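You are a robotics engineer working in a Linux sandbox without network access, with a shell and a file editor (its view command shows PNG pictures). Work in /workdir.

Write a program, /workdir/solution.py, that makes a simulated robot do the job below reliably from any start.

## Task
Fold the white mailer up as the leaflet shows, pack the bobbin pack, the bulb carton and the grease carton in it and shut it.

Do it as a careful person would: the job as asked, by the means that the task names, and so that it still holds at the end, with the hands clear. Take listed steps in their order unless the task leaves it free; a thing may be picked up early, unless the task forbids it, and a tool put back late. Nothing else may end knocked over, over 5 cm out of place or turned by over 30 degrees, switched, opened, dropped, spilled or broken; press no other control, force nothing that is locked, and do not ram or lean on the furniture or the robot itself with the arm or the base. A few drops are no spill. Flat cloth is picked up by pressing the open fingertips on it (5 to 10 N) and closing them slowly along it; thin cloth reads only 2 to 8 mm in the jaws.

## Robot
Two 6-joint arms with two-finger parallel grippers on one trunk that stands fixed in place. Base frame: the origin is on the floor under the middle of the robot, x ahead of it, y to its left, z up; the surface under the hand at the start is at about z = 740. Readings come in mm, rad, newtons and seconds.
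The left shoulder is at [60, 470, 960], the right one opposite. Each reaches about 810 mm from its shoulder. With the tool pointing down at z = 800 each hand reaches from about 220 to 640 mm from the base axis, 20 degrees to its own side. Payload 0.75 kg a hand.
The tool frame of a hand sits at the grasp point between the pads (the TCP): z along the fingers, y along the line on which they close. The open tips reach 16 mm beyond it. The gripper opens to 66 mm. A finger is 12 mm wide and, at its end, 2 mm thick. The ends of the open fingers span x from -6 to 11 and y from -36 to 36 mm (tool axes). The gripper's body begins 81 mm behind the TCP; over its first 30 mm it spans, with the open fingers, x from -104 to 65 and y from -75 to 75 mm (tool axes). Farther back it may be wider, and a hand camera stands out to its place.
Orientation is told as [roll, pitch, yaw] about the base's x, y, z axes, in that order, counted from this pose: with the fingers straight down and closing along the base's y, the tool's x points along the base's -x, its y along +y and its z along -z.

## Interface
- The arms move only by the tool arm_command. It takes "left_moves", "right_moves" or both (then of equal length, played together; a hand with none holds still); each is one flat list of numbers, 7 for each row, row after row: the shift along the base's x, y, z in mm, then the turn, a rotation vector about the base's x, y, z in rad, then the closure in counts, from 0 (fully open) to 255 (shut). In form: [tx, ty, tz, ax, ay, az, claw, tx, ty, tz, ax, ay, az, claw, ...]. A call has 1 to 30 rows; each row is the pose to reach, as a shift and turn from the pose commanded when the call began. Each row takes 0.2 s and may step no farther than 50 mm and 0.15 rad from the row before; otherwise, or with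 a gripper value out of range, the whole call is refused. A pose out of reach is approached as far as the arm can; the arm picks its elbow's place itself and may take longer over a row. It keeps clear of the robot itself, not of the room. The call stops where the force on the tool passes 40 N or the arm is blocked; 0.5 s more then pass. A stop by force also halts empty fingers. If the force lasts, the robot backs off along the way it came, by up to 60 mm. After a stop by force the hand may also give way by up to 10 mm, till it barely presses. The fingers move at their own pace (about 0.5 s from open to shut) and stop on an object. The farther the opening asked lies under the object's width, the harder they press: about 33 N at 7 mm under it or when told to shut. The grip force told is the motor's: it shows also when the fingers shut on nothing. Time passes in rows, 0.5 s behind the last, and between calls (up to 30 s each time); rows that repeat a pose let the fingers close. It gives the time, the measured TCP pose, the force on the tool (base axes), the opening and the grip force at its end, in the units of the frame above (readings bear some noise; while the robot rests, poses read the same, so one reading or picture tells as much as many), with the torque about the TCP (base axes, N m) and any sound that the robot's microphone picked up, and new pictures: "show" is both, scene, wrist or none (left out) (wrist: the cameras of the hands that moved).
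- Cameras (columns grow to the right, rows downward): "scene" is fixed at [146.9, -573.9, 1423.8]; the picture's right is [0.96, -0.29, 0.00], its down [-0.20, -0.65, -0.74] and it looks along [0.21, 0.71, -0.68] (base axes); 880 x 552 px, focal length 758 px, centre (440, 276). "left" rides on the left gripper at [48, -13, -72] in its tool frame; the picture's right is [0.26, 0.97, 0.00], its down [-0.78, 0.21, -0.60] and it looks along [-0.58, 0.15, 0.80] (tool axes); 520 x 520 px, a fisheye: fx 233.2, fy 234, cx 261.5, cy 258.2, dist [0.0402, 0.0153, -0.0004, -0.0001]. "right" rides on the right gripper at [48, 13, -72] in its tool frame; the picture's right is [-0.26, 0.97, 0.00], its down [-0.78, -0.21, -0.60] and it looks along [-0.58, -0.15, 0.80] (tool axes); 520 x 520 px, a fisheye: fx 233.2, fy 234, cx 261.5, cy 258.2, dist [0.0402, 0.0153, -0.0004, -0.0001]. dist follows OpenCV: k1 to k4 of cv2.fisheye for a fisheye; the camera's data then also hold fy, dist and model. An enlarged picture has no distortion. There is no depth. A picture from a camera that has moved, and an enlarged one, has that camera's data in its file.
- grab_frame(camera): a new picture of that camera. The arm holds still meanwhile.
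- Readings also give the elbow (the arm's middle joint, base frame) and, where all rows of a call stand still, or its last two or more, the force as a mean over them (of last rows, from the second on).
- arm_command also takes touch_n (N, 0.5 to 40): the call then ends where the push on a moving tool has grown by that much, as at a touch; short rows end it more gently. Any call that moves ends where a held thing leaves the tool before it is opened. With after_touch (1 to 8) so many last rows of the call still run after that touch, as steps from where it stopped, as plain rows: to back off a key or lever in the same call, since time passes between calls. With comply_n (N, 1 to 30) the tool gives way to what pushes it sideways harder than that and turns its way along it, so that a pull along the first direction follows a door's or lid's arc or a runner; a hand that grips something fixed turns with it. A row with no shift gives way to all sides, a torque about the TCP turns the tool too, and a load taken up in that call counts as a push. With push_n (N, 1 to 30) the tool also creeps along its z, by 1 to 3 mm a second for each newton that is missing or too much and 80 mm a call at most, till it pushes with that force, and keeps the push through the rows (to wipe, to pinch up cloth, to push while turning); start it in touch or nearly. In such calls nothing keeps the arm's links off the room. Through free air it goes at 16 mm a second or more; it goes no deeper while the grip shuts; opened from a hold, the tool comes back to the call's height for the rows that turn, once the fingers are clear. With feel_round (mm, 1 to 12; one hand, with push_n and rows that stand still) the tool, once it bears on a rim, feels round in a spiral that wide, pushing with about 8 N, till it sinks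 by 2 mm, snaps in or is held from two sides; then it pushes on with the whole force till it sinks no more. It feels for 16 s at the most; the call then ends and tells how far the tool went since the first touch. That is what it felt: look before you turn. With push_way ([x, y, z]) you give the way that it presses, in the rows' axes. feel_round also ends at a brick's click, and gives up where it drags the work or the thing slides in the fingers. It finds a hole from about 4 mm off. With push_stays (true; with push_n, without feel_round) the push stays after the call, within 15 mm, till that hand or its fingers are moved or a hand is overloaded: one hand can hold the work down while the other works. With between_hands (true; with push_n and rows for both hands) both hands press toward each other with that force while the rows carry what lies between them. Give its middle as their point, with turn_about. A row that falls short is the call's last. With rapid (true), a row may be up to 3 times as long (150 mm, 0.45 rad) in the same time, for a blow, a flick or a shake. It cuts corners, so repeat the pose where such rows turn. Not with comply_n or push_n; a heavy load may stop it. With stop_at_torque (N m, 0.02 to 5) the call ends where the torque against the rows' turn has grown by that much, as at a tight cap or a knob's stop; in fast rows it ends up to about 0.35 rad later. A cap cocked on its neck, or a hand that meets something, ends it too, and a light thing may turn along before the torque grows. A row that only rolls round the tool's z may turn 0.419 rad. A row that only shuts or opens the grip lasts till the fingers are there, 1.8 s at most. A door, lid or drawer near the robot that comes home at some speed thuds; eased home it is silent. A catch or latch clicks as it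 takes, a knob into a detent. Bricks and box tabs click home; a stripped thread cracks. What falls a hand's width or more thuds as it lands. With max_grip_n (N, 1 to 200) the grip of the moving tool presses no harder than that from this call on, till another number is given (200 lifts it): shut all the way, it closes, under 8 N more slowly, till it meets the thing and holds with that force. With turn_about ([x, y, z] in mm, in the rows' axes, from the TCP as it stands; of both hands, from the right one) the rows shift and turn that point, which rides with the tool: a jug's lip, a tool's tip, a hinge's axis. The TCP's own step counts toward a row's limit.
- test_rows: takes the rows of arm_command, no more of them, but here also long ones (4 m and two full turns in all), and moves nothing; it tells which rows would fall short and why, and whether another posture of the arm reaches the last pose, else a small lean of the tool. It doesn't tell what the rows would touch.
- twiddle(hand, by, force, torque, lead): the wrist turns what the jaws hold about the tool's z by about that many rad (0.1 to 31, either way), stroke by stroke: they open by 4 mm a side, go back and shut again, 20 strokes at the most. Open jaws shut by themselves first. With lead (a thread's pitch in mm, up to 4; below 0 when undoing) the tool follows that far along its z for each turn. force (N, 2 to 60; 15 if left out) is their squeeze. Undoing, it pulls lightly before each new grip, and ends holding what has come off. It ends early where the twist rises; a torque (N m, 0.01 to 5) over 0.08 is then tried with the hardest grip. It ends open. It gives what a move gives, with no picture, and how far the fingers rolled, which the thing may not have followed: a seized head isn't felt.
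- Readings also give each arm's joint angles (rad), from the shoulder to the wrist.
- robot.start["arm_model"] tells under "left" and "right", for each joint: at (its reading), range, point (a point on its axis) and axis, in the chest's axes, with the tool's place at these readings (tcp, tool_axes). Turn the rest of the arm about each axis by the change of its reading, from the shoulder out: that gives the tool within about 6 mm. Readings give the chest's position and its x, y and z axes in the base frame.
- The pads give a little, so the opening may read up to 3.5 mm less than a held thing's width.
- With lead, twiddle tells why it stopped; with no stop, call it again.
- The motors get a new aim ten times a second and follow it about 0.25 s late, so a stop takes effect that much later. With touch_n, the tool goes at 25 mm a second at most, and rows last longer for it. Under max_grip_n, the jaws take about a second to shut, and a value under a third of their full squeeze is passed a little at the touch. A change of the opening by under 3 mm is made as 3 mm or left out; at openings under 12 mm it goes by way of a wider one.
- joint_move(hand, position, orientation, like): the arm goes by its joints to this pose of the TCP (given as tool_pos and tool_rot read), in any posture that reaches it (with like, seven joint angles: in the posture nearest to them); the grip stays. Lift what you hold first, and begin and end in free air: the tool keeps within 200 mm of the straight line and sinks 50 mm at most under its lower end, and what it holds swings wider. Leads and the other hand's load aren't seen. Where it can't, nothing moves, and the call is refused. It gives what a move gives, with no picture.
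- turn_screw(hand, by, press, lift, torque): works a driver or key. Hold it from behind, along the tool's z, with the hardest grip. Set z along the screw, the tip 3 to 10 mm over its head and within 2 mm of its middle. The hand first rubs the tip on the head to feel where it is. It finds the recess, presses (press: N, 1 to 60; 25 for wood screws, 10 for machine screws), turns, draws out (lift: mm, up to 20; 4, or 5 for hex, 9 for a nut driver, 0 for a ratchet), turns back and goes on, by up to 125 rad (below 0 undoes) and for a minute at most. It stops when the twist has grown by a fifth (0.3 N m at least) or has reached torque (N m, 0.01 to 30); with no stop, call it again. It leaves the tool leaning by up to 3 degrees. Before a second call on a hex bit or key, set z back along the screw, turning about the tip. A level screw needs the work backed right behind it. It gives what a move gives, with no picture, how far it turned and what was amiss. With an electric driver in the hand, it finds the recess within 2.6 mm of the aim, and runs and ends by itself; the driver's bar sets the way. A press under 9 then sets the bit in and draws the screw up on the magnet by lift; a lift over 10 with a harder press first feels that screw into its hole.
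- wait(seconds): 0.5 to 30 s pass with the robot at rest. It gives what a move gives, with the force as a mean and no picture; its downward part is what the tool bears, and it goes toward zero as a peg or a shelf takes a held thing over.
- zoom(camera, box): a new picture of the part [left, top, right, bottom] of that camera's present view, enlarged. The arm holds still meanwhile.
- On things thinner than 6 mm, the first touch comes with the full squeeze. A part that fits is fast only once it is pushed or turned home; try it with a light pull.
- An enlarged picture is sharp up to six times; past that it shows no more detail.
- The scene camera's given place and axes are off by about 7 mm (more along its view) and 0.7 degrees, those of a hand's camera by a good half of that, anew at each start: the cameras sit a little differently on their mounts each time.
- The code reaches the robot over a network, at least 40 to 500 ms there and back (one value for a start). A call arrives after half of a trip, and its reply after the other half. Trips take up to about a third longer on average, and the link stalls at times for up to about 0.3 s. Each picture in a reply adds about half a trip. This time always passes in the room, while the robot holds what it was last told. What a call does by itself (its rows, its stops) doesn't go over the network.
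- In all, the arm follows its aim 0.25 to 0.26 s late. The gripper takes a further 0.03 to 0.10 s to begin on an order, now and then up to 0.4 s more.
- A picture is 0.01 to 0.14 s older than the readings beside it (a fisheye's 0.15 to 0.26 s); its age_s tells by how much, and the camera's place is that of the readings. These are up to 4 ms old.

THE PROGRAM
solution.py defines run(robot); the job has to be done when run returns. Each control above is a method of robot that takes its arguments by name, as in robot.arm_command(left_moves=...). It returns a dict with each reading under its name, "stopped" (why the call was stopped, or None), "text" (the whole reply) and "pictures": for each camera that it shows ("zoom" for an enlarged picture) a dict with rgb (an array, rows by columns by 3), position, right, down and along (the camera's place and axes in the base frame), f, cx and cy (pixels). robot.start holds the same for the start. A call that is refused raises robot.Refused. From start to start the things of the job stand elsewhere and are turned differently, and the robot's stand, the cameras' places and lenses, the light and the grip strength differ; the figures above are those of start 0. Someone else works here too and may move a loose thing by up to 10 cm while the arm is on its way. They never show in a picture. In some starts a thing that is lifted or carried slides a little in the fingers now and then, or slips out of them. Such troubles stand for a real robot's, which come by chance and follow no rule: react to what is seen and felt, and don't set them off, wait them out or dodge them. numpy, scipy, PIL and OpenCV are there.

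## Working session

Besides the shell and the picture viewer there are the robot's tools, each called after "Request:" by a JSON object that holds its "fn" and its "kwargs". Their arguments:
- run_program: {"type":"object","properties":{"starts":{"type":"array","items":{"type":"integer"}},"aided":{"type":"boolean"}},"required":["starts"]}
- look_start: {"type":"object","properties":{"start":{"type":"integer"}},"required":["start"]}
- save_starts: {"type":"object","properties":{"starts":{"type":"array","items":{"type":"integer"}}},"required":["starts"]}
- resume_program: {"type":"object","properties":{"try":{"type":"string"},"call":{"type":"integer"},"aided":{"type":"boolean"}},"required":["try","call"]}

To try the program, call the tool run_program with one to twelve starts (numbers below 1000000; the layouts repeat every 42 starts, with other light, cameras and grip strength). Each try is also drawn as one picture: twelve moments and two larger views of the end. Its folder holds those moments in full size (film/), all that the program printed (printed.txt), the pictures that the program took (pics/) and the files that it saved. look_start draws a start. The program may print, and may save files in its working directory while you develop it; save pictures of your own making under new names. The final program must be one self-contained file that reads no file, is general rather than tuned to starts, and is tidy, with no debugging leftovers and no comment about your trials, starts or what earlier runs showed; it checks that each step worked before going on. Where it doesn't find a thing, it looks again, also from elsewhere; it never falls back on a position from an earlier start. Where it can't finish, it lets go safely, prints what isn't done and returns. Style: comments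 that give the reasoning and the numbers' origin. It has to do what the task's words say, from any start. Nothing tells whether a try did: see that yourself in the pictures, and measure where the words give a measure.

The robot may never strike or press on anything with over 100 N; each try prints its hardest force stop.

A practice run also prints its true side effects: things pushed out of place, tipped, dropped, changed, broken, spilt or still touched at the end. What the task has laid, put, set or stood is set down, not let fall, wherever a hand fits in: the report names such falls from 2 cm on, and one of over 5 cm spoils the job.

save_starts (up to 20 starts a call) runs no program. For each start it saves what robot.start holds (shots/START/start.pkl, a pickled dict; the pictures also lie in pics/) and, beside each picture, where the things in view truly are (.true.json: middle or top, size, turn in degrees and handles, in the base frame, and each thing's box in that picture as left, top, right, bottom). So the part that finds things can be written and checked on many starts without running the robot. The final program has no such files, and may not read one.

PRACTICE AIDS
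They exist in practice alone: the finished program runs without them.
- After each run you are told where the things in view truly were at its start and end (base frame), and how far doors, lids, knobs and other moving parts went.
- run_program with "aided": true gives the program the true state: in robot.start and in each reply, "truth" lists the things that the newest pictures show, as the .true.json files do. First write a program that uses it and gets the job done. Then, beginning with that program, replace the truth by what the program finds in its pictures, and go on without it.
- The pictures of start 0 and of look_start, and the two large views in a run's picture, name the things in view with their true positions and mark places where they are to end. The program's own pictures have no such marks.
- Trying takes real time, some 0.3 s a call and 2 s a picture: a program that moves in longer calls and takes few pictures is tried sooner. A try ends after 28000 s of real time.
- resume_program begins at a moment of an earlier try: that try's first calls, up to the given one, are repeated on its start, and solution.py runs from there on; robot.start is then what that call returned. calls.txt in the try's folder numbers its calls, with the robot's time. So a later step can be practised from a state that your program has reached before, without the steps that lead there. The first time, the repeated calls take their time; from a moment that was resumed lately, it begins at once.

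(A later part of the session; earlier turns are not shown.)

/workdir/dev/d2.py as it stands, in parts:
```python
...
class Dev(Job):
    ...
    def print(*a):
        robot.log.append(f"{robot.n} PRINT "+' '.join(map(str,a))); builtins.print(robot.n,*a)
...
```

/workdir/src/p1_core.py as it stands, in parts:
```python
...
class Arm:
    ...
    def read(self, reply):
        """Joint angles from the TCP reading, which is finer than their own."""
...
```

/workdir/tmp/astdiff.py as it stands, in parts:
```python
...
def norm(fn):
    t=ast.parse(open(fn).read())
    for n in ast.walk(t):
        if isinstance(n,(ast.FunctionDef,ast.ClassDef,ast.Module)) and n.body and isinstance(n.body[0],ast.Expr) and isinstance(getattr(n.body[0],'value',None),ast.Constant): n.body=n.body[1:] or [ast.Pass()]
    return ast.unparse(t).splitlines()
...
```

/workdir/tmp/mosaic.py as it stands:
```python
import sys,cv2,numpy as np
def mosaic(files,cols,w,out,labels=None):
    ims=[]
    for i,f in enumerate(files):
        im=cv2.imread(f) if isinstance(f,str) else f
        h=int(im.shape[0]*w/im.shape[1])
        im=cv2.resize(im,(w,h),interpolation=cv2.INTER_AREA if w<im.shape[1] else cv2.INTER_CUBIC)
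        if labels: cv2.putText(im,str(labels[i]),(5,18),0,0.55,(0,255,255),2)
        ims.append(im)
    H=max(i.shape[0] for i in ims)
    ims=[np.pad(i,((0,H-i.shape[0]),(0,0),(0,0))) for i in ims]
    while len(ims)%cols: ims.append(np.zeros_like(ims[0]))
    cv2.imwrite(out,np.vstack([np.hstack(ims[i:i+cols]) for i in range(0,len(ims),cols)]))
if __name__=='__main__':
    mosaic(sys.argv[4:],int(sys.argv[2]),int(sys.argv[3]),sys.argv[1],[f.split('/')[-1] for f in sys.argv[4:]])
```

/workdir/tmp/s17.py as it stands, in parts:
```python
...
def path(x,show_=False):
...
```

View /workdir/tmp/m.png

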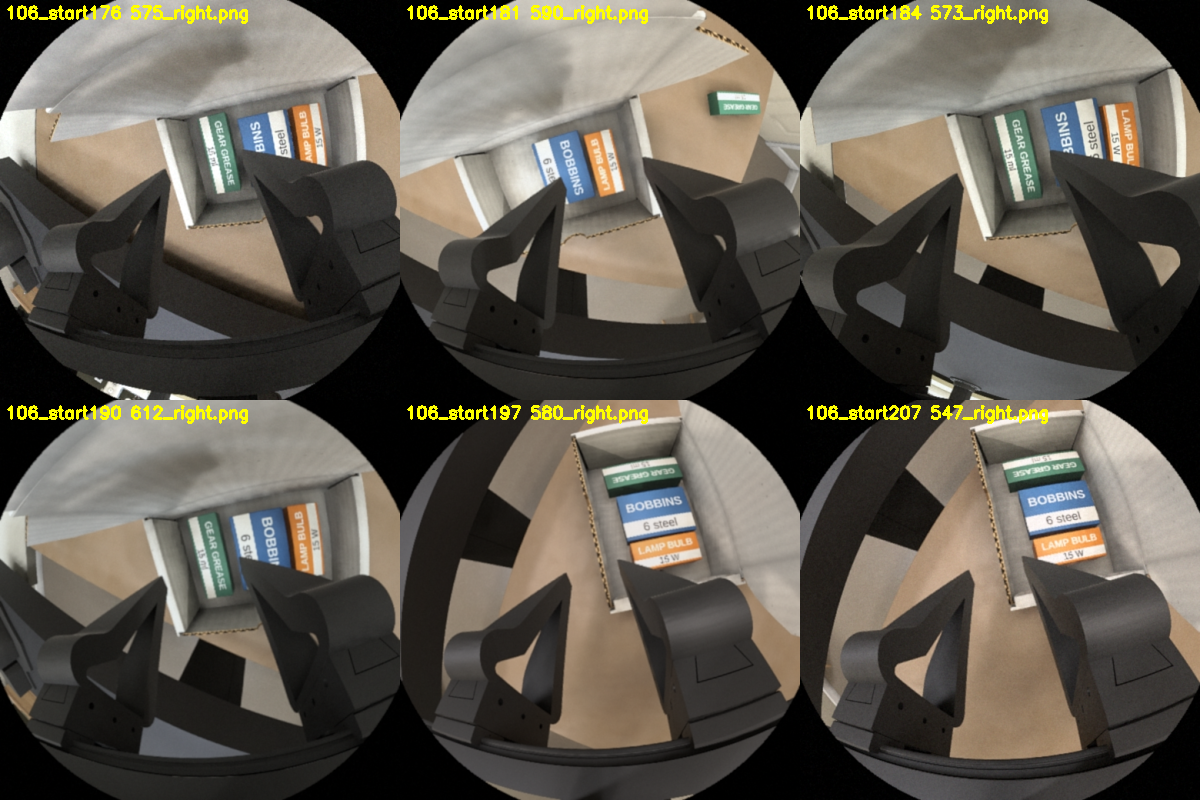

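Request:
{"fn": "run_program", "kwargs": {"starts": [210,224,227,241,247,251], "aided": false}}

```text
start 210: the program ran to its end; ended at 1746 s after 645 calls; force stops 0; side effects: none; picture: runs/107_start210/film.png
truly, at the start (base frame, mm): white mailer middle [300.0, 117.0, 741.0], turned -119.0 degrees; bobbin pack middle [345.0, -160.0, 748.0], turned 141.0 degrees; white mailer inside top [303.0, 115.0, 743.0], turned -119.0 degrees; bulb carton middle [467.0, -135.0, 753.0], turned -125.0 degrees; grease carton middle [455.0, -222.0, 750.0], turned 88.0 degrees; white mailer back wall middle [370.0, 77.0, 741.0], turned to -0.0 degrees (shut 90.0, open 0.0); white mailer left back ear middle [419.0, 168.0, 741.0], turned to 0.0 degrees (shut 90.0, open 0.0); white mailer right back ear middle [318.0, -12.0, 741.0], turned to 0.0 degrees (shut 90.0, open 0.0); white mailer lid middle [439.0, 39.0, 741.0], turned to -0.0 degrees (shut 90.0, open 0.0); white mailer left outer wall middle [353.0, 213.0, 741.0], turned to -0.0 degrees (shut 90.0, open 0.0); white mailer right outer wall middle [246.0, 21.0, 741.0], turned to -0.0 degrees (shut 90.0, open 0.0); white mailer right lid wing middle [395.0, -41.0, 741.0], turned to 0.0 degrees (shut 90.0, open 0.0); white mailer front wall middle [230.0, 156.0, 741.0], turned to 0.0 degrees (shut 90.0, open 0.0); white mailer left wall top middle [368.0, 239.0, 741.0], turned to 0.0 degrees (shut 90.0, open 0.0); white mailer right wall top middle [231.0, -5.0, 741.0], turned to 0.0 degrees (shut 90.0, open 0.0); white mailer left lid wing middle [484.0, 118.0, 741.0], turned to 0.0 degrees (shut 90.0, open 0.0)
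truly, at the end (base frame, mm): white mailer middle [367.0, 16.0, 741.0], turned -84.0 degrees; white mailer right wall top middle [376.0, -63.0, 795.0], turned to 87.4 degrees (shut 90.0, open 0.0); white mailer right outer wall middle [376.0, -67.0, 768.0], turned to 89.5 degrees (shut 90.0, open 0.0); white mailer right inner wall middle [375.0, -60.0, 769.0], turned to 91.8 degrees (shut 90.0, open 0.0); white mailer right lid wing middle [375.0, -55.0, 773.0], turned to 90.6 degrees (shut 90.0, open 0.0); white mailer lid middle [368.0, 16.0, 792.0], turned to 91.2 degrees (shut 90.0, open 0.0); white mailer left wall top middle [359.0, 96.0, 795.0], turned to 88.4 degrees (shut 90.0, open 0.0); white mailer front wall middle [313.0, 11.0, 768.0], turned to 89.2 degrees (shut 90.0, open 0.0); white mailer tuck flap middle [316.0, 11.0, 767.0], turned to 88.3 degrees (shut 90.0, open 0.0); white mailer left outer wall middle [359.0, 99.0, 768.0], turned to 89.5 degrees (shut 90.0, open 0.0); white mailer left inner wall middle [359.0, 92.0, 769.0], turned to 90.8 degrees (shut 90.0, open 0.0); white mailer left lid wing middle [360.0, 88.0, 773.0], turned to 90.4 degrees (shut 90.0, open 0.0); white mailer back wall middle [421.0, 22.0, 768.0], turned to 91.3 degrees (shut 90.0, open 0.0)
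truly, parts that move: white mailer back wall turns from 90 (shut) to 0 (open) degrees: -0 at the start, -0 to 147.4 on the way, 91.3 at the end; white mailer left back ear turns from 90 (shut) to 0 (open) degrees: 0 at the start, -27 to 142.7 on the way, 89.5 at the end; white mailer right back ear turns from 90 (shut) to 0 (open) degrees: 0 at the start, -27 to 140.3 on the way, 89.5 at the end; white mailer lid turns from 90 (shut) to 0 (open) degrees: -0 at the start, -1.8 to 91.3 on the way, 91.2 at the end; white mailer left outer wall turns from 90 (shut) to 0 (open) degrees: -0 at the start, -0.2 to 90.4 on the way, 89.5 at the end; white mailer right outer wall turns from 90 (shut) to 0 (open) degrees: -0 at the start, -3 to 90.2 on the way, 89.5 at the end; white mailer right lid wing turns from 90 (shut) to 0 (open) degrees: 0 at the start, 0 to 151.7 on the way, 90.6 at the end; white mailer front wall turns from 90 (shut) to 0 (open) degrees: 0 at the start, 0 to 144.6 on the way, 89.2 at the end
The mailer is folded, packed and shut.

start 224: the program ran to its end; ended at 1828 s after 615 calls; force stops 0; side effects: none; picture: runs/107_start224/film.png
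truly, at the start (base frame, mm): white mailer middle [290.0, 262.0, 741.0], turned -65.0 degrees; bobbin pack middle [475.0, -99.0, 748.0], turned -77.0 degrees; white mailer inside top [294.0, 263.0, 743.0], turned -65.0 degrees; bulb carton middle [391.0, -37.0, 753.0], turned 9.0 degrees; grease carton middle [321.0, -23.0, 750.0], turned 13.0 degrees; white mailer back wall middle [363.0, 296.0, 741.0], turned to -0.0 degrees (shut 90.0, open 0.0); white mailer left back ear middle [318.0, 389.0, 741.0], turned to 0.0 degrees (shut 90.0, open 0.0); white mailer lid middle [434.0, 330.0, 741.0], turned to -0.0 degrees (shut 90.0, open 0.0); white mailer left lid wing middle [396.0, 413.0, 741.0], turned to 0.0 degrees (shut 90.0, open 0.0); white mailer right inner wall middle [362.0, 109.0, 741.0], turned to 0.0 degrees (shut 90.0, open 0.0); white mailer left outer wall middle [243.0, 361.0, 741.0], turned to -0.0 degrees (shut 90.0, open 0.0); white mailer right wall top middle [350.0, 135.0, 741.0], turned to 0.0 degrees (shut 90.0, open 0.0); white mailer left wall top middle [230.0, 388.0, 741.0], turned to 0.0 degrees (shut 90.0, open 0.0); white mailer right back ear middle [406.0, 202.0, 741.0], turned to 0.0 degrees (shut 90.0, open 0.0); white mailer tuck flap middle [502.0, 362.0, 741.0], turned to -0.0 degrees (shut 90.0, open 0.0); white mailer right front ear middle [263.0, 134.0, 741.0], turned to -0.0 degrees (shut 90.0, open 0.0)
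truly, at the end (base frame, mm): white mailer middle [368.0, 13.0, 741.0], turned -85.0 degrees; white mailer right wall top middle [375.0, -67.0, 795.0], turned to 88.3 degrees (shut 90.0, open 0.0); white mailer right outer wall middle [375.0, -70.0, 768.0], turned to 89.5 degrees (shut 90.0, open 0.0); white mailer right inner wall middle [375.0, -63.0, 769.0], turned to 90.9 degrees (shut 90.0, open 0.0); white mailer right lid wing middle [374.0, -58.0, 773.0], turned to 91.3 degrees (shut 90.0, open 0.0); white mailer lid middle [368.0, 13.0, 792.0], turned to 91.5 degrees (shut 90.0, open 0.0); white mailer front wall middle [314.0, 8.0, 768.0], turned to 89.4 degrees (shut 90.0, open 0.0); white mailer tuck flap middle [317.0, 8.0, 767.0], turned to 88.0 degrees (shut 90.0, open 0.0); white mailer left wall top middle [360.0, 93.0, 795.0], turned to 88.1 degrees (shut 90.0, open 0.0); white mailer left outer wall middle [360.0, 96.0, 768.0], turned to 89.5 degrees (shut 90.0, open 0.0); white mailer back wall middle [421.0, 18.0, 768.0], turned to 91.1 degrees (shut 90.0, open 0.0); white mailer left inner wall middle [361.0, 89.0, 769.0], turned to 91.2 degrees (shut 90.0, open 0.0); white mailer left lid wing middle [362.0, 85.0, 773.0], turned to 89.3 degrees (shut 90.0, open 0.0); mailer leaflet middle [709.0, 290.0, 873.0], turned -90.0 degrees
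truly, parts that move: white mailer back wall turns from 90 (shut) to 0 (open) degrees: -0 at the start, -0.1 to 147.4 on the way, 91.1 at the end; white mailer left back ear turns from 90 (shut) to 0 (open) degrees: 0 at the start, -27.2 to 141.6 on the way, 89.5 at the end; white mailer lid turns from 90 (shut) to 0 (open) degrees: -0 at the start, -1 to 91.5 on the way, 91.5 at the end; white mailer left lid wing turns from 90 (shut) to 0 (open) degrees: 0 at the start, -16.3 to 149.6 on the way, 89.3 at the end; white mailer right inner wall turns from 90 (shut) to 0 (open) degrees: 0 at the start, 0 to 108.7 on the way, 90.9 at the end; white mailer left outer wall turns from 90 (shut) to 0 (open) degrees: -0 at the start, -0.2 to 90.5 on the way, 89.5 at the end; white mailer right wall top turns from 90 (shut) to 0 (open) degrees: 0 at the start, -1.1 to 90.2 on the way, 88.3 at the end; white mailer left wall top turns from 90 (shut) to 0 (open) degrees: 0 at the start, 0 to 99.1 on the way, 88.1 at the end
The mailer is folded, packed and shut.

start 227: the program ran to its end; ended at 1896 s after 692 calls; force stops 0; side effects: none; picture: runs/107_start227/film.png
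truly, at the start (base frame, mm): white mailer middle [420.0, 167.0, 741.0], turned -74.0 degrees; bobbin pack middle [442.0, -208.0, 748.0], turned -23.0 degrees; white mailer inside top [424.0, 168.0, 743.0], turned -74.0 degrees; bulb carton middle [549.0, -39.0, 753.0], turned -167.0 degrees; grease carton middle [313.0, -82.0, 750.0], turned 68.0 degrees; white mailer left outer wall middle [389.0, 272.0, 741.0], turned to -0.0 degrees (shut 90.0, open 0.0); white mailer left wall top middle [380.0, 301.0, 741.0], turned to 0.0 degrees (shut 90.0, open 0.0); white mailer left back ear middle [467.0, 288.0, 741.0], turned to 0.0 degrees (shut 90.0, open 0.0); white mailer left front ear middle [315.0, 244.0, 741.0], turned to -0.0 degrees (shut 90.0, open 0.0); white mailer left inner wall middle [372.0, 329.0, 741.0], turned to 0.0 degrees (shut 90.0, open 0.0); white mailer back wall middle [497.0, 189.0, 741.0], turned to -0.0 degrees (shut 90.0, open 0.0); white mailer front wall middle [343.0, 144.0, 741.0], turned to 0.0 degrees (shut 90.0, open 0.0); white mailer left lid wing middle [548.0, 299.0, 741.0], turned to 0.0 degrees (shut 90.0, open 0.0); white mailer lid middle [573.0, 212.0, 741.0], turned to -0.0 degrees (shut 90.0, open 0.0); white mailer right outer wall middle [451.0, 61.0, 741.0], turned to -0.0 degrees (shut 90.0, open 0.0); white mailer right back ear middle [525.0, 90.0, 741.0], turned to 0.0 degrees (shut 90.0, open 0.0)
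truly, at the end (base frame, mm): white mailer middle [364.0, 10.0, 741.0], turned -84.0 degrees; white mailer right wall top middle [373.0, -69.0, 795.0], turned to 89.4 degrees (shut 90.0, open 0.0); white mailer right outer wall middle [373.0, -73.0, 768.0], turned to 89.5 degrees (shut 90.0, open 0.0); white mailer right inner wall middle [372.0, -65.0, 769.0], turned to 89.8 degrees (shut 90.0, open 0.0); white mailer right lid wing middle [372.0, -61.0, 773.0], turned to 91.7 degrees (shut 90.0, open 0.0); white mailer lid middle [364.0, 11.0, 792.0], turned to 91.2 degrees (shut 90.0, open 0.0); white mailer front wall middle [310.0, 5.0, 768.0], turned to 89.2 degrees (shut 90.0, open 0.0); white mailer tuck flap middle [313.0, 5.0, 767.0], turned to 88.3 degrees (shut 90.0, open 0.0); white mailer left wall top middle [355.0, 90.0, 795.0], turned to 88.8 degrees (shut 90.0, open 0.0); white mailer left outer wall middle [355.0, 94.0, 768.0], turned to 89.5 degrees (shut 90.0, open 0.0); white mailer back wall middle [417.0, 16.0, 768.0], turned to 91.3 degrees (shut 90.0, open 0.0); white mailer left inner wall middle [356.0, 86.0, 769.0], turned to 90.5 degrees (shut 90.0, open 0.0); white mailer left lid wing middle [356.0, 82.0, 773.0], turned to 88.9 degrees (shut 90.0, open 0.0)
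truly, parts that move: white mailer left outer wall turns from 90 (shut) to 0 (open) degrees: -0 at the start, -0.2 to 90.5 on the way, 89.5 at the end; white mailer left wall top turns from 90 (shut) to 0 (open) degrees: 0 at the start, 0 to 99.1 on the way, 88.8 at the end; white mailer left back ear turns from 90 (shut) to 0 (open) degrees: 0 at the start, -27.8 to 141.4 on the way, 89.5 at the end; white mailer left front ear turns from 90 (shut) to 0 (open) degrees: -0 at the start, -19.4 to 146.6 on the way, 89.5 at the end; white mailer left inner wall turns from 90 (shut) to 0 (open) degrees: 0 at the start, 0 to 110 on the way, 90.5 at the end; white mailer back wall turns from 90 (shut) to 0 (open) degrees: -0 at the start, -0.1 to 148.1 on the way, 91.3 at the end; white mailer front wall turns from 90 (shut) to 0 (open) degrees: 0 at the start, 0 to 145.1 on the way, 89.2 at the end; white mailer left lid wing turns from 90 (shut) to 0 (open) degrees: 0 at the start, -15.6 to 149.1 on the way, 88.9 at the end
Trying again: the front panel stands at 11 degrees only.
The mailer is folded, packed and shut.

start 241: the program ran to its end; ended at 1840 s after 666 calls; force stops 0; side effects: none; picture: runs/107_start241/film.png
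truly, at the start (base frame, mm): white mailer middle [393.0, 93.0, 741.0], turned 4.0 degrees; bobbin pack middle [312.0, -118.0, 748.0], turned -94.0 degrees; white mailer inside top [393.0, 97.0, 743.0], turned 4.0 degrees; bulb carton middle [413.0, -56.0, 753.0], turned -113.0 degrees; grease carton middle [301.0, -217.0, 750.0], turned -140.0 degrees; white mailer left outer wall middle [283.0, 84.0, 741.0], turned to -0.0 degrees (shut 90.0, open 0.0); white mailer left back ear middle [284.0, 164.0, 741.0], turned to 0.0 degrees (shut 90.0, open 0.0); white mailer left wall top middle [253.0, 82.0, 741.0], turned to 0.0 degrees (shut 90.0, open 0.0); white mailer back wall middle [387.0, 173.0, 741.0], turned to -0.0 degrees (shut 90.0, open 0.0); white mailer left front ear middle [296.0, 6.0, 741.0], turned to -0.0 degrees (shut 90.0, open 0.0); white mailer front wall middle [399.0, 13.0, 741.0], turned to 0.0 degrees (shut 90.0, open 0.0); white mailer left inner wall middle [224.0, 80.0, 741.0], turned to 0.0 degrees (shut 90.0, open 0.0); white mailer left lid wing middle [289.0, 246.0, 741.0], turned to 0.0 degrees (shut 90.0, open 0.0); white mailer lid middle [380.0, 252.0, 741.0], turned to -0.0 degrees (shut 90.0, open 0.0); white mailer right outer wall middle [503.0, 102.0, 741.0], turned to -0.0 degrees (shut 90.0, open 0.0); white mailer right back ear middle [490.0, 180.0, 741.0], turned to 0.0 degrees (shut 90.0, open 0.0)
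truly, at the end (base frame, mm): white mailer right wall top middle [370.0, -62.0, 795.0], turned to 89.5 degrees (shut 90.0, open 0.0); white mailer right outer wall middle [370.0, -65.0, 768.0], turned to 89.5 degrees (shut 90.0, open 0.0); white mailer right inner wall middle [369.0, -58.0, 769.0], turned to 89.7 degrees (shut 90.0, open 0.0); white mailer right lid wing middle [369.0, -53.0, 773.0], turned to 90.2 degrees (shut 90.0, open 0.0); white mailer lid middle [363.0, 18.0, 792.0], turned to 91.3 degrees (shut 90.0, open 0.0); white mailer left wall top middle [356.0, 98.0, 795.0], turned to 87.7 degrees (shut 90.0, open 0.0); white mailer front wall middle [309.0, 14.0, 768.0], turned to 89.3 degrees (shut 90.0, open 0.0); white mailer tuck flap middle [312.0, 14.0, 767.0], turned to 88.2 degrees (shut 90.0, open 0.0); white mailer left outer wall middle [356.0, 102.0, 768.0], turned to 89.5 degrees (shut 90.0, open 0.0); white mailer left inner wall middle [356.0, 95.0, 769.0], turned to 91.6 degrees (shut 90.0, open 0.0); white mailer left lid wing middle [357.0, 90.0, 773.0], turned to 89.7 degrees (shut 90.0, open 0.0); white mailer back wall middle [416.0, 23.0, 768.0], turned to 91.2 degrees (shut 90.0, open 0.0)
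truly, parts that move: white mailer left outer wall turns from 90 (shut) to 0 (open) degrees: -0 at the start, -0.2 to 90.5 on the way, 89.5 at the end; white mailer left back ear turns from 90 (shut) to 0 (open) degrees: 0 at the start, -27.8 to 140 on the way, 89.5 at the end; white mailer left wall top turns from 90 (shut) to 0 (open) degrees: 0 at the start, 0 to 98.4 on the way, 87.7 at the end; white mailer back wall turns from 90 (shut) to 0 (open) degrees: -0 at the start, -0.1 to 147.8 on the way, 91.2 at the end; white mailer left front ear turns from 90 (shut) to 0 (open) degrees: -0 at the start, -24.5 to 143.2 on the way, 89.5 at the end; white mailer front wall turns from 90 (shut) to 0 (open) degrees: 0 at the start, 0 to 146.9 on the way, 89.3 at the end; white mailer left inner wall turns from 90 (shut) to 0 (open) degrees: 0 at the start, 0 to 109.3 on the way, 91.6 at the end; white mailer left lid wing turns from 90 (shut) to 0 (open) degrees: 0 at the start, -14.7 to 150.3 on the way, 89.7 at the end
The mailer is folded, packed and shut.

start 247: the program ran to its end; ended at 1836 s after 695 calls; force stops 0; side effects: none; picture: runs/107_start247/film.png
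truly, at the start (base frame, mm): white mailer middle [402.0, 243.0, 741.0], turned -81.0 degrees; bobbin pack middle [308.0, -141.0, 748.0], turned -13.0 degrees; white mailer inside top [406.0, 244.0, 743.0], turned -81.0 degrees; bulb carton middle [425.0, -38.0, 753.0], turned 119.0 degrees; grease carton middle [430.0, -166.0, 750.0], turned 166.0 degrees; white mailer right outer wall middle [419.0, 135.0, 741.0], turned to -0.0 degrees (shut 90.0, open 0.0); white mailer back wall middle [482.0, 255.0, 741.0], turned to -0.0 degrees (shut 90.0, open 0.0); white mailer front wall middle [323.0, 231.0, 741.0], turned to 0.0 degrees (shut 90.0, open 0.0); white mailer right back ear middle [496.0, 153.0, 741.0], turned to 0.0 degrees (shut 90.0, open 0.0); white mailer right wall top middle [423.0, 105.0, 741.0], turned to 0.0 degrees (shut 90.0, open 0.0); white mailer right front ear middle [339.0, 129.0, 741.0], turned to -0.0 degrees (shut 90.0, open 0.0); white mailer right inner wall middle [427.0, 76.0, 741.0], turned to 0.0 degrees (shut 90.0, open 0.0); white mailer left outer wall middle [385.0, 352.0, 741.0], turned to -0.0 degrees (shut 90.0, open 0.0); white mailer left back ear middle [465.0, 357.0, 741.0], turned to 0.0 degrees (shut 90.0, open 0.0); white mailer left front ear middle [308.0, 334.0, 741.0], turned to -0.0 degrees (shut 90.0, open 0.0); white mailer lid middle [560.0, 267.0, 741.0], turned to -0.0 degrees (shut 90.0, open 0.0)
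truly, at the end (base frame, mm): white mailer middle [366.0, 19.0, 741.0], turned -83.0 degrees; white mailer inside top [370.0, 19.0, 743.0], turned -83.0 degrees; white mailer right wall top middle [376.0, -61.0, 795.0], turned to 84.1 degrees (shut 90.0, open 0.0); white mailer right outer wall middle [377.0, -64.0, 768.0], turned to 89.5 degrees (shut 90.0, open 0.0); white mailer right inner wall middle [376.0, -57.0, 769.0], turned to 95.1 degrees (shut 90.0, open 0.0); white mailer right lid wing middle [375.0, -51.0, 773.0], turned to 94.3 degrees (shut 90.0, open 0.0); white mailer lid middle [367.0, 19.0, 792.0], turned to 91.4 degrees (shut 90.0, open 0.0); white mailer left wall top middle [357.0, 98.0, 795.0], turned to 87.3 degrees (shut 90.0, open 0.0); white mailer front wall middle [313.0, 12.0, 768.0], turned to 89.4 degrees (shut 90.0, open 0.0); white mailer tuck flap middle [316.0, 12.0, 767.0], turned to 88.1 degrees (shut 90.0, open 0.0); white mailer left outer wall middle [356.0, 101.0, 768.0], turned to 89.5 degrees (shut 90.0, open 0.0); white mailer left inner wall middle [357.0, 94.0, 769.0], turned to 91.9 degrees (shut 90.0, open 0.0); white mailer left lid wing middle [358.0, 90.0, 773.0], turned to 89.7 degrees (shut 90.0, open 0.0); white mailer back wall middle [420.0, 25.0, 768.0], turned to 91.1 degrees (shut 90.0, open 0.0)
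truly, parts that move: white mailer right outer wall turns from 90 (shut) to 0 (open) degrees: -0 at the start, -0.2 to 90.5 on the way, 89.5 at the end; white mailer back wall turns from 90 (shut) to 0 (open) degrees: -0 at the start, -0 to 147.2 on the way, 91.1 at the end; white mailer front wall turns from 90 (shut) to 0 (open) degrees: 0 at the start, 0 to 144.9 on the way, 89.4 at the end; white mailer right back ear turns from 90 (shut) to 0 (open) degrees: 0 at the start, -26.4 to 147.5 on the way, 89.5 at the end; white mailer right wall top turns from 90 (shut) to 0 (open) degrees: 0 at the start, -1 to 84.8 on the way, 84.1 at the end; white mailer right front ear turns from 90 (shut) to 0 (open) degrees: -0 at the start, -18.9 to 140.7 on the way, 89.5 at the end; white mailer right inner wall turns from 90 (shut) to 0 (open) degrees: 0 at the start, 0 to 109.4 on the way, 95.1 at the end; white mailer left outer wall turns from 90 (shut) to 0 (open) degrees: -0 at the start, -0.2 to 90.4 on the way, 89.5 at the end
Trying again: the right wing panel stands at 76 degrees only.
The mailer is folded, packed and shut.

start 251: the program ran to its end; ended at 1747 s after 612 calls; force stops 0; side effects: none; picture: runs/107_start251/film.png
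truly, at the start (base frame, mm): white mailer middle [313.0, 87.0, 741.0], turned -92.0 degrees; bobbin pack middle [524.0, -64.0, 748.0], turned -11.0 degrees; white mailer inside top [317.0, 87.0, 743.0], turned -92.0 degrees; bulb carton middle [443.0, -172.0, 753.0], turned 154.0 degrees; grease carton middle [601.0, -137.0, 750.0], turned -173.0 degrees; white mailer left outer wall middle [316.0, 197.0, 741.0], turned to -0.0 degrees (shut 90.0, open 0.0); white mailer left back ear middle [395.0, 188.0, 741.0], turned to 0.0 degrees (shut 90.0, open 0.0); white mailer left wall top middle [317.0, 226.0, 741.0], turned to 0.0 degrees (shut 90.0, open 0.0); white mailer right inner wall middle [308.0, -82.0, 741.0], turned to 0.0 degrees (shut 90.0, open 0.0); white mailer back wall middle [394.0, 84.0, 741.0], turned to -0.0 degrees (shut 90.0, open 0.0); white mailer left front ear middle [237.0, 193.0, 741.0], turned to -0.0 degrees (shut 90.0, open 0.0); white mailer right wall top middle [309.0, -53.0, 741.0], turned to 0.0 degrees (shut 90.0, open 0.0); white mailer front wall middle [233.0, 89.0, 741.0], turned to -0.0 degrees (shut 90.0, open 0.0); white mailer left inner wall middle [318.0, 256.0, 741.0], turned to 0.0 degrees (shut 90.0, open 0.0); white mailer right outer wall middle [310.0, -23.0, 741.0], turned to -0.0 degrees (shut 90.0, open 0.0); white mailer right back ear middle [389.0, -19.0, 741.0], turned to 0.0 degrees (shut 90.0, open 0.0)
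truly, at the end (base frame, mm): white mailer middle [367.0, 12.0, 741.0], turned -84.0 degrees; white mailer right wall top middle [376.0, -67.0, 795.0], turned to 87.4 degrees (shut 90.0, open 0.0); white mailer right outer wall middle [376.0, -71.0, 768.0], turned to 89.5 degrees (shut 90.0, open 0.0); white mailer right inner wall middle [375.0, -64.0, 769.0], turned to 91.8 degrees (shut 90.0, open 0.0); white mailer right lid wing middle [375.0, -59.0, 773.0], turned to 89.7 degrees (shut 90.0, open 0.0); white mailer lid middle [367.0, 12.0, 792.0], turned to 91.2 degrees (shut 90.0, open 0.0); white mailer front wall middle [313.0, 6.0, 768.0], turned to 89.2 degrees (shut 90.0, open 0.0); white mailer tuck flap middle [316.0, 7.0, 767.0], turned to 88.3 degrees (shut 90.0, open 0.0); white mailer left wall top middle [358.0, 92.0, 795.0], turned to 87.1 degrees (shut 90.0, open 0.0); white mailer left outer wall middle [358.0, 95.0, 768.0], turned to 89.5 degrees (shut 90.0, open 0.0); white mailer left inner wall middle [358.0, 88.0, 769.0], turned to 92.2 degrees (shut 90.0, open 0.0); white mailer back wall middle [420.0, 18.0, 768.0], turned to 91.3 degrees (shut 90.0, open 0.0); white mailer left lid wing middle [359.0, 84.0, 773.0], turned to 89.9 degrees (shut 90.0, open 0.0)
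truly, parts that move: white mailer left outer wall turns from 90 (shut) to 0 (open) degrees: -0 at the start, -0.2 to 90.4 on the way, 89.5 at the end; white mailer left back ear turns from 90 (shut) to 0 (open) degrees: 0 at the start, -27.8 to 140.6 on the way, 89.5 at the end; white mailer left wall top turns from 90 (shut) to 0 (open) degrees: 0 at the start, 0 to 98.9 on the way, 87.1 at the end; white mailer right inner wall turns from 90 (shut) to 0 (open) degrees: 0 at the start, 0 to 109.4 on the way, 91.8 at the end; white mailer back wall turns from 90 (shut) to 0 (open) degrees: -0 at the start, -0 to 148.2 on the way, 91.3 at the end; white mailer left front ear turns from 90 (shut) to 0 (open) degrees: -0 at the start, -19.4 to 143.7 on the way, 89.5 at the end; white mailer right wall top turns from 90 (shut) to 0 (open) degrees: 0 at the start, -1.1 to 93.4 on the way, 87.4 at the end; white mailer front wall turns from 90 (shut) to 0 (open) degrees: -0 at the start, -0 to 145 on the way, 89.2 at the end
The mailer is folded, packed and shut.
```

```bash
cd /workdir; cat > tmp/t71.py <<'EOF'
import sys,glob,os,cv2,numpy as np
sys.path.insert(0,'tmp')
from mosaic import mosaic
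out=[];lab=[]
for d in ['runs/106_start181']+sorted(glob.glob('runs/107_*')):
    fs=sorted(glob.glob(d+'/pics/*.png')); best=None
    for f in fs[-30:]:
        h=cv2.cvtColor(cv2.imread(f),cv2.COLOR_BGR2HSV); H,S,V=[h[...,k].astype(int) for k in range(3)]
        ms=[((H>98)&(H<118)&(S>95)&(V>50)),((H>60)&(H<95)&(S>70)&(V>40))]
        ms=[cv2.erode(m.astype(np.uint8),np.ones((3,3))) for m in ms]; n=[m.sum() for m in ms]
        if min(n)<40: continue
        c=np.array([np.median(np.argwhere(m),axis=0) for m in ms])
        if np.linalg.norm(c[0]-c[1])>115: continue
        if best is None or min(n)>best[0]: best=(min(n),f,c[0])
    y,x=np.clip(best[2],150,370).astype(int)
    out.append(cv2.imread(best[1])[y-150:y+150,x-150:x+150]); lab.append(d[9:]+' '+os.path.basename(best[1])[:3])
for d in sorted(glob.glob('runs/106_*')+glob.glob('runs/107_*')):
    out.append(cv2.imread(sorted(glob.glob(d+'/film/*.png'))[-1])); lab.append(d[9:]+' end')
mosaic(out[:7],7,220,'tmp/a.png',lab[:7]); mosaic(out[7:],4,385,'tmp/b.png',lab[7:])
cv2.imwrite('tmp/m.png',np.vstack([cv2.imread('tmp/a.png'),cv2.imread('tmp/b.png')]))
EOF
timeout 200 python3 tmp/t71.py; cmp solution.py runs/107_start251/solution.py && cmp solution.py runs/106_start176/solution.py && echo same; cat runs/10[67]_*/printed.txt | sort | uniq -c; grep -n "^import\|^from" solution.py
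```

```text
same
     12 The mailer is folded, packed and shut.
      1 Trying again: the front panel stands at 11 degrees only.
      1 Trying again: the right wing panel stands at 76 degrees only.
10:from collections import namedtuple
11:from contextlib import suppress
12:from functools import partial
13:from itertools import chain
15:import cv2
16:import numpy as np
17:from scipy.optimize import least_squares, minimize
18:from scipy.spatial import cKDTree
19:from scipy.spatial.transform import Rotation
Traceback (most recent call last):
  File "/workdir/tmp/t71.py", line 15, in <module>
    y,x=np.clip(best[2],150,370).astype(int)
                ~~~~^^^
TypeError: 'NoneType' object is not subscriptable
```

```bash
cd /workdir; python3 - <<'EOF'
s=open('tmp/t71.py').read()
s=s.replace("c=np.array([np.median(np.argwhere(m),axis=0) for m in ms])","B=[cv2.connectedComponentsWithStats(m) for m in ms]; c=np.array([b[3][1+b[2][1:,4].argmax()][::-1] for b in B])")
s=s.replace("    y,x=","    if best is None: print('none',d); best=(0,fs[-19],np.array([150,300]))\n    y,x=")
open('tmp/t71.py','w').write(s)
EOF
timeout 200 python3 tmp/t71.py
```

```text
none runs/107_start210
```

View /workdir/tmp/m.png

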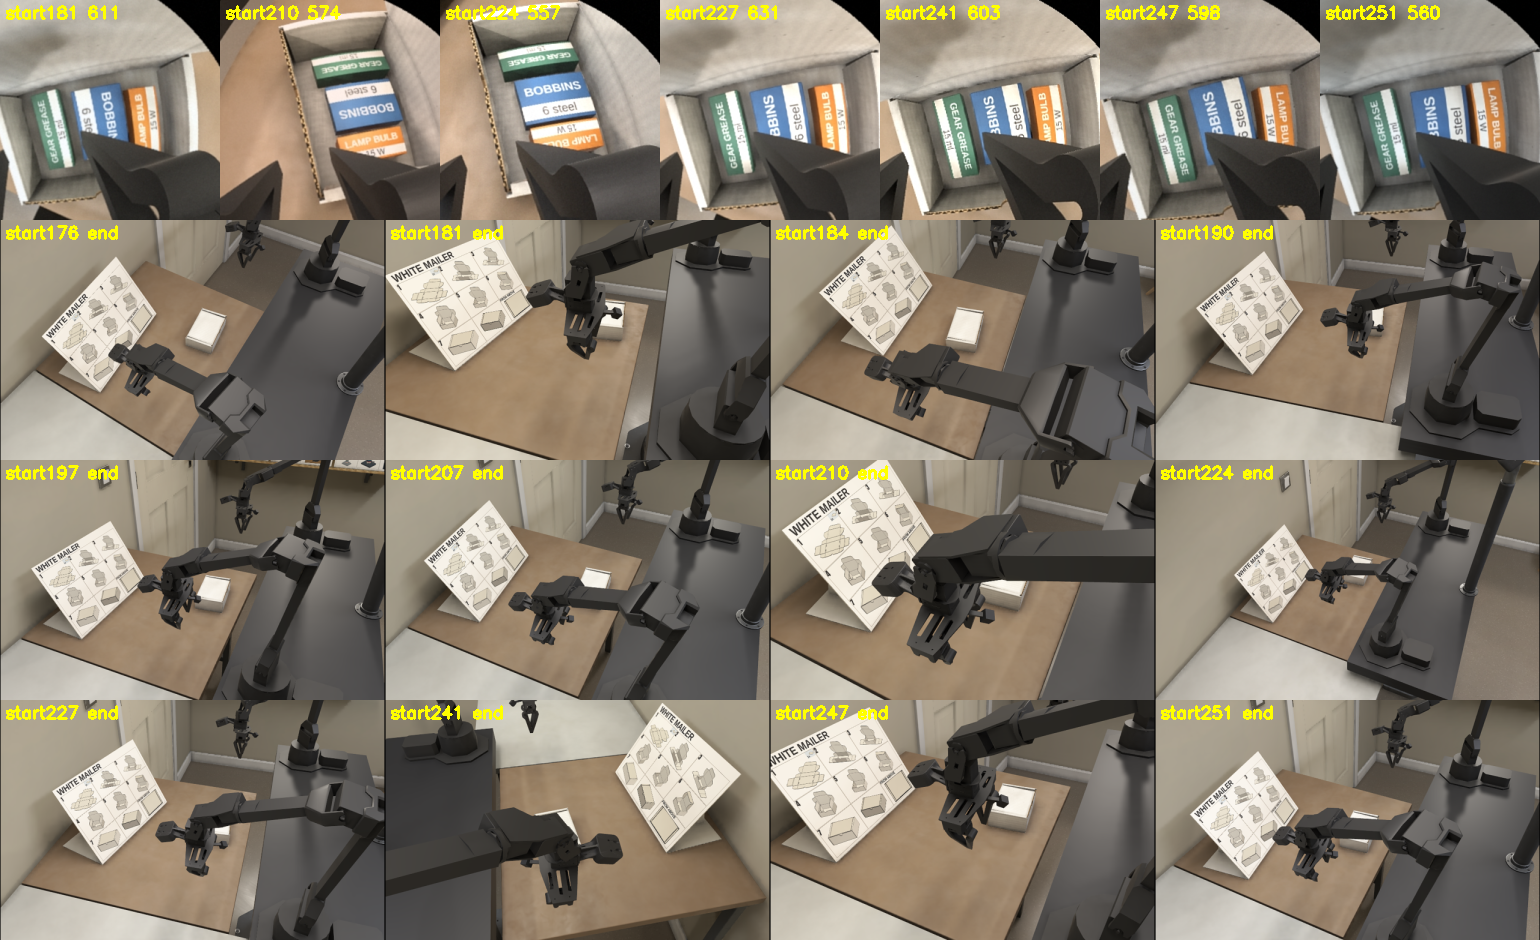

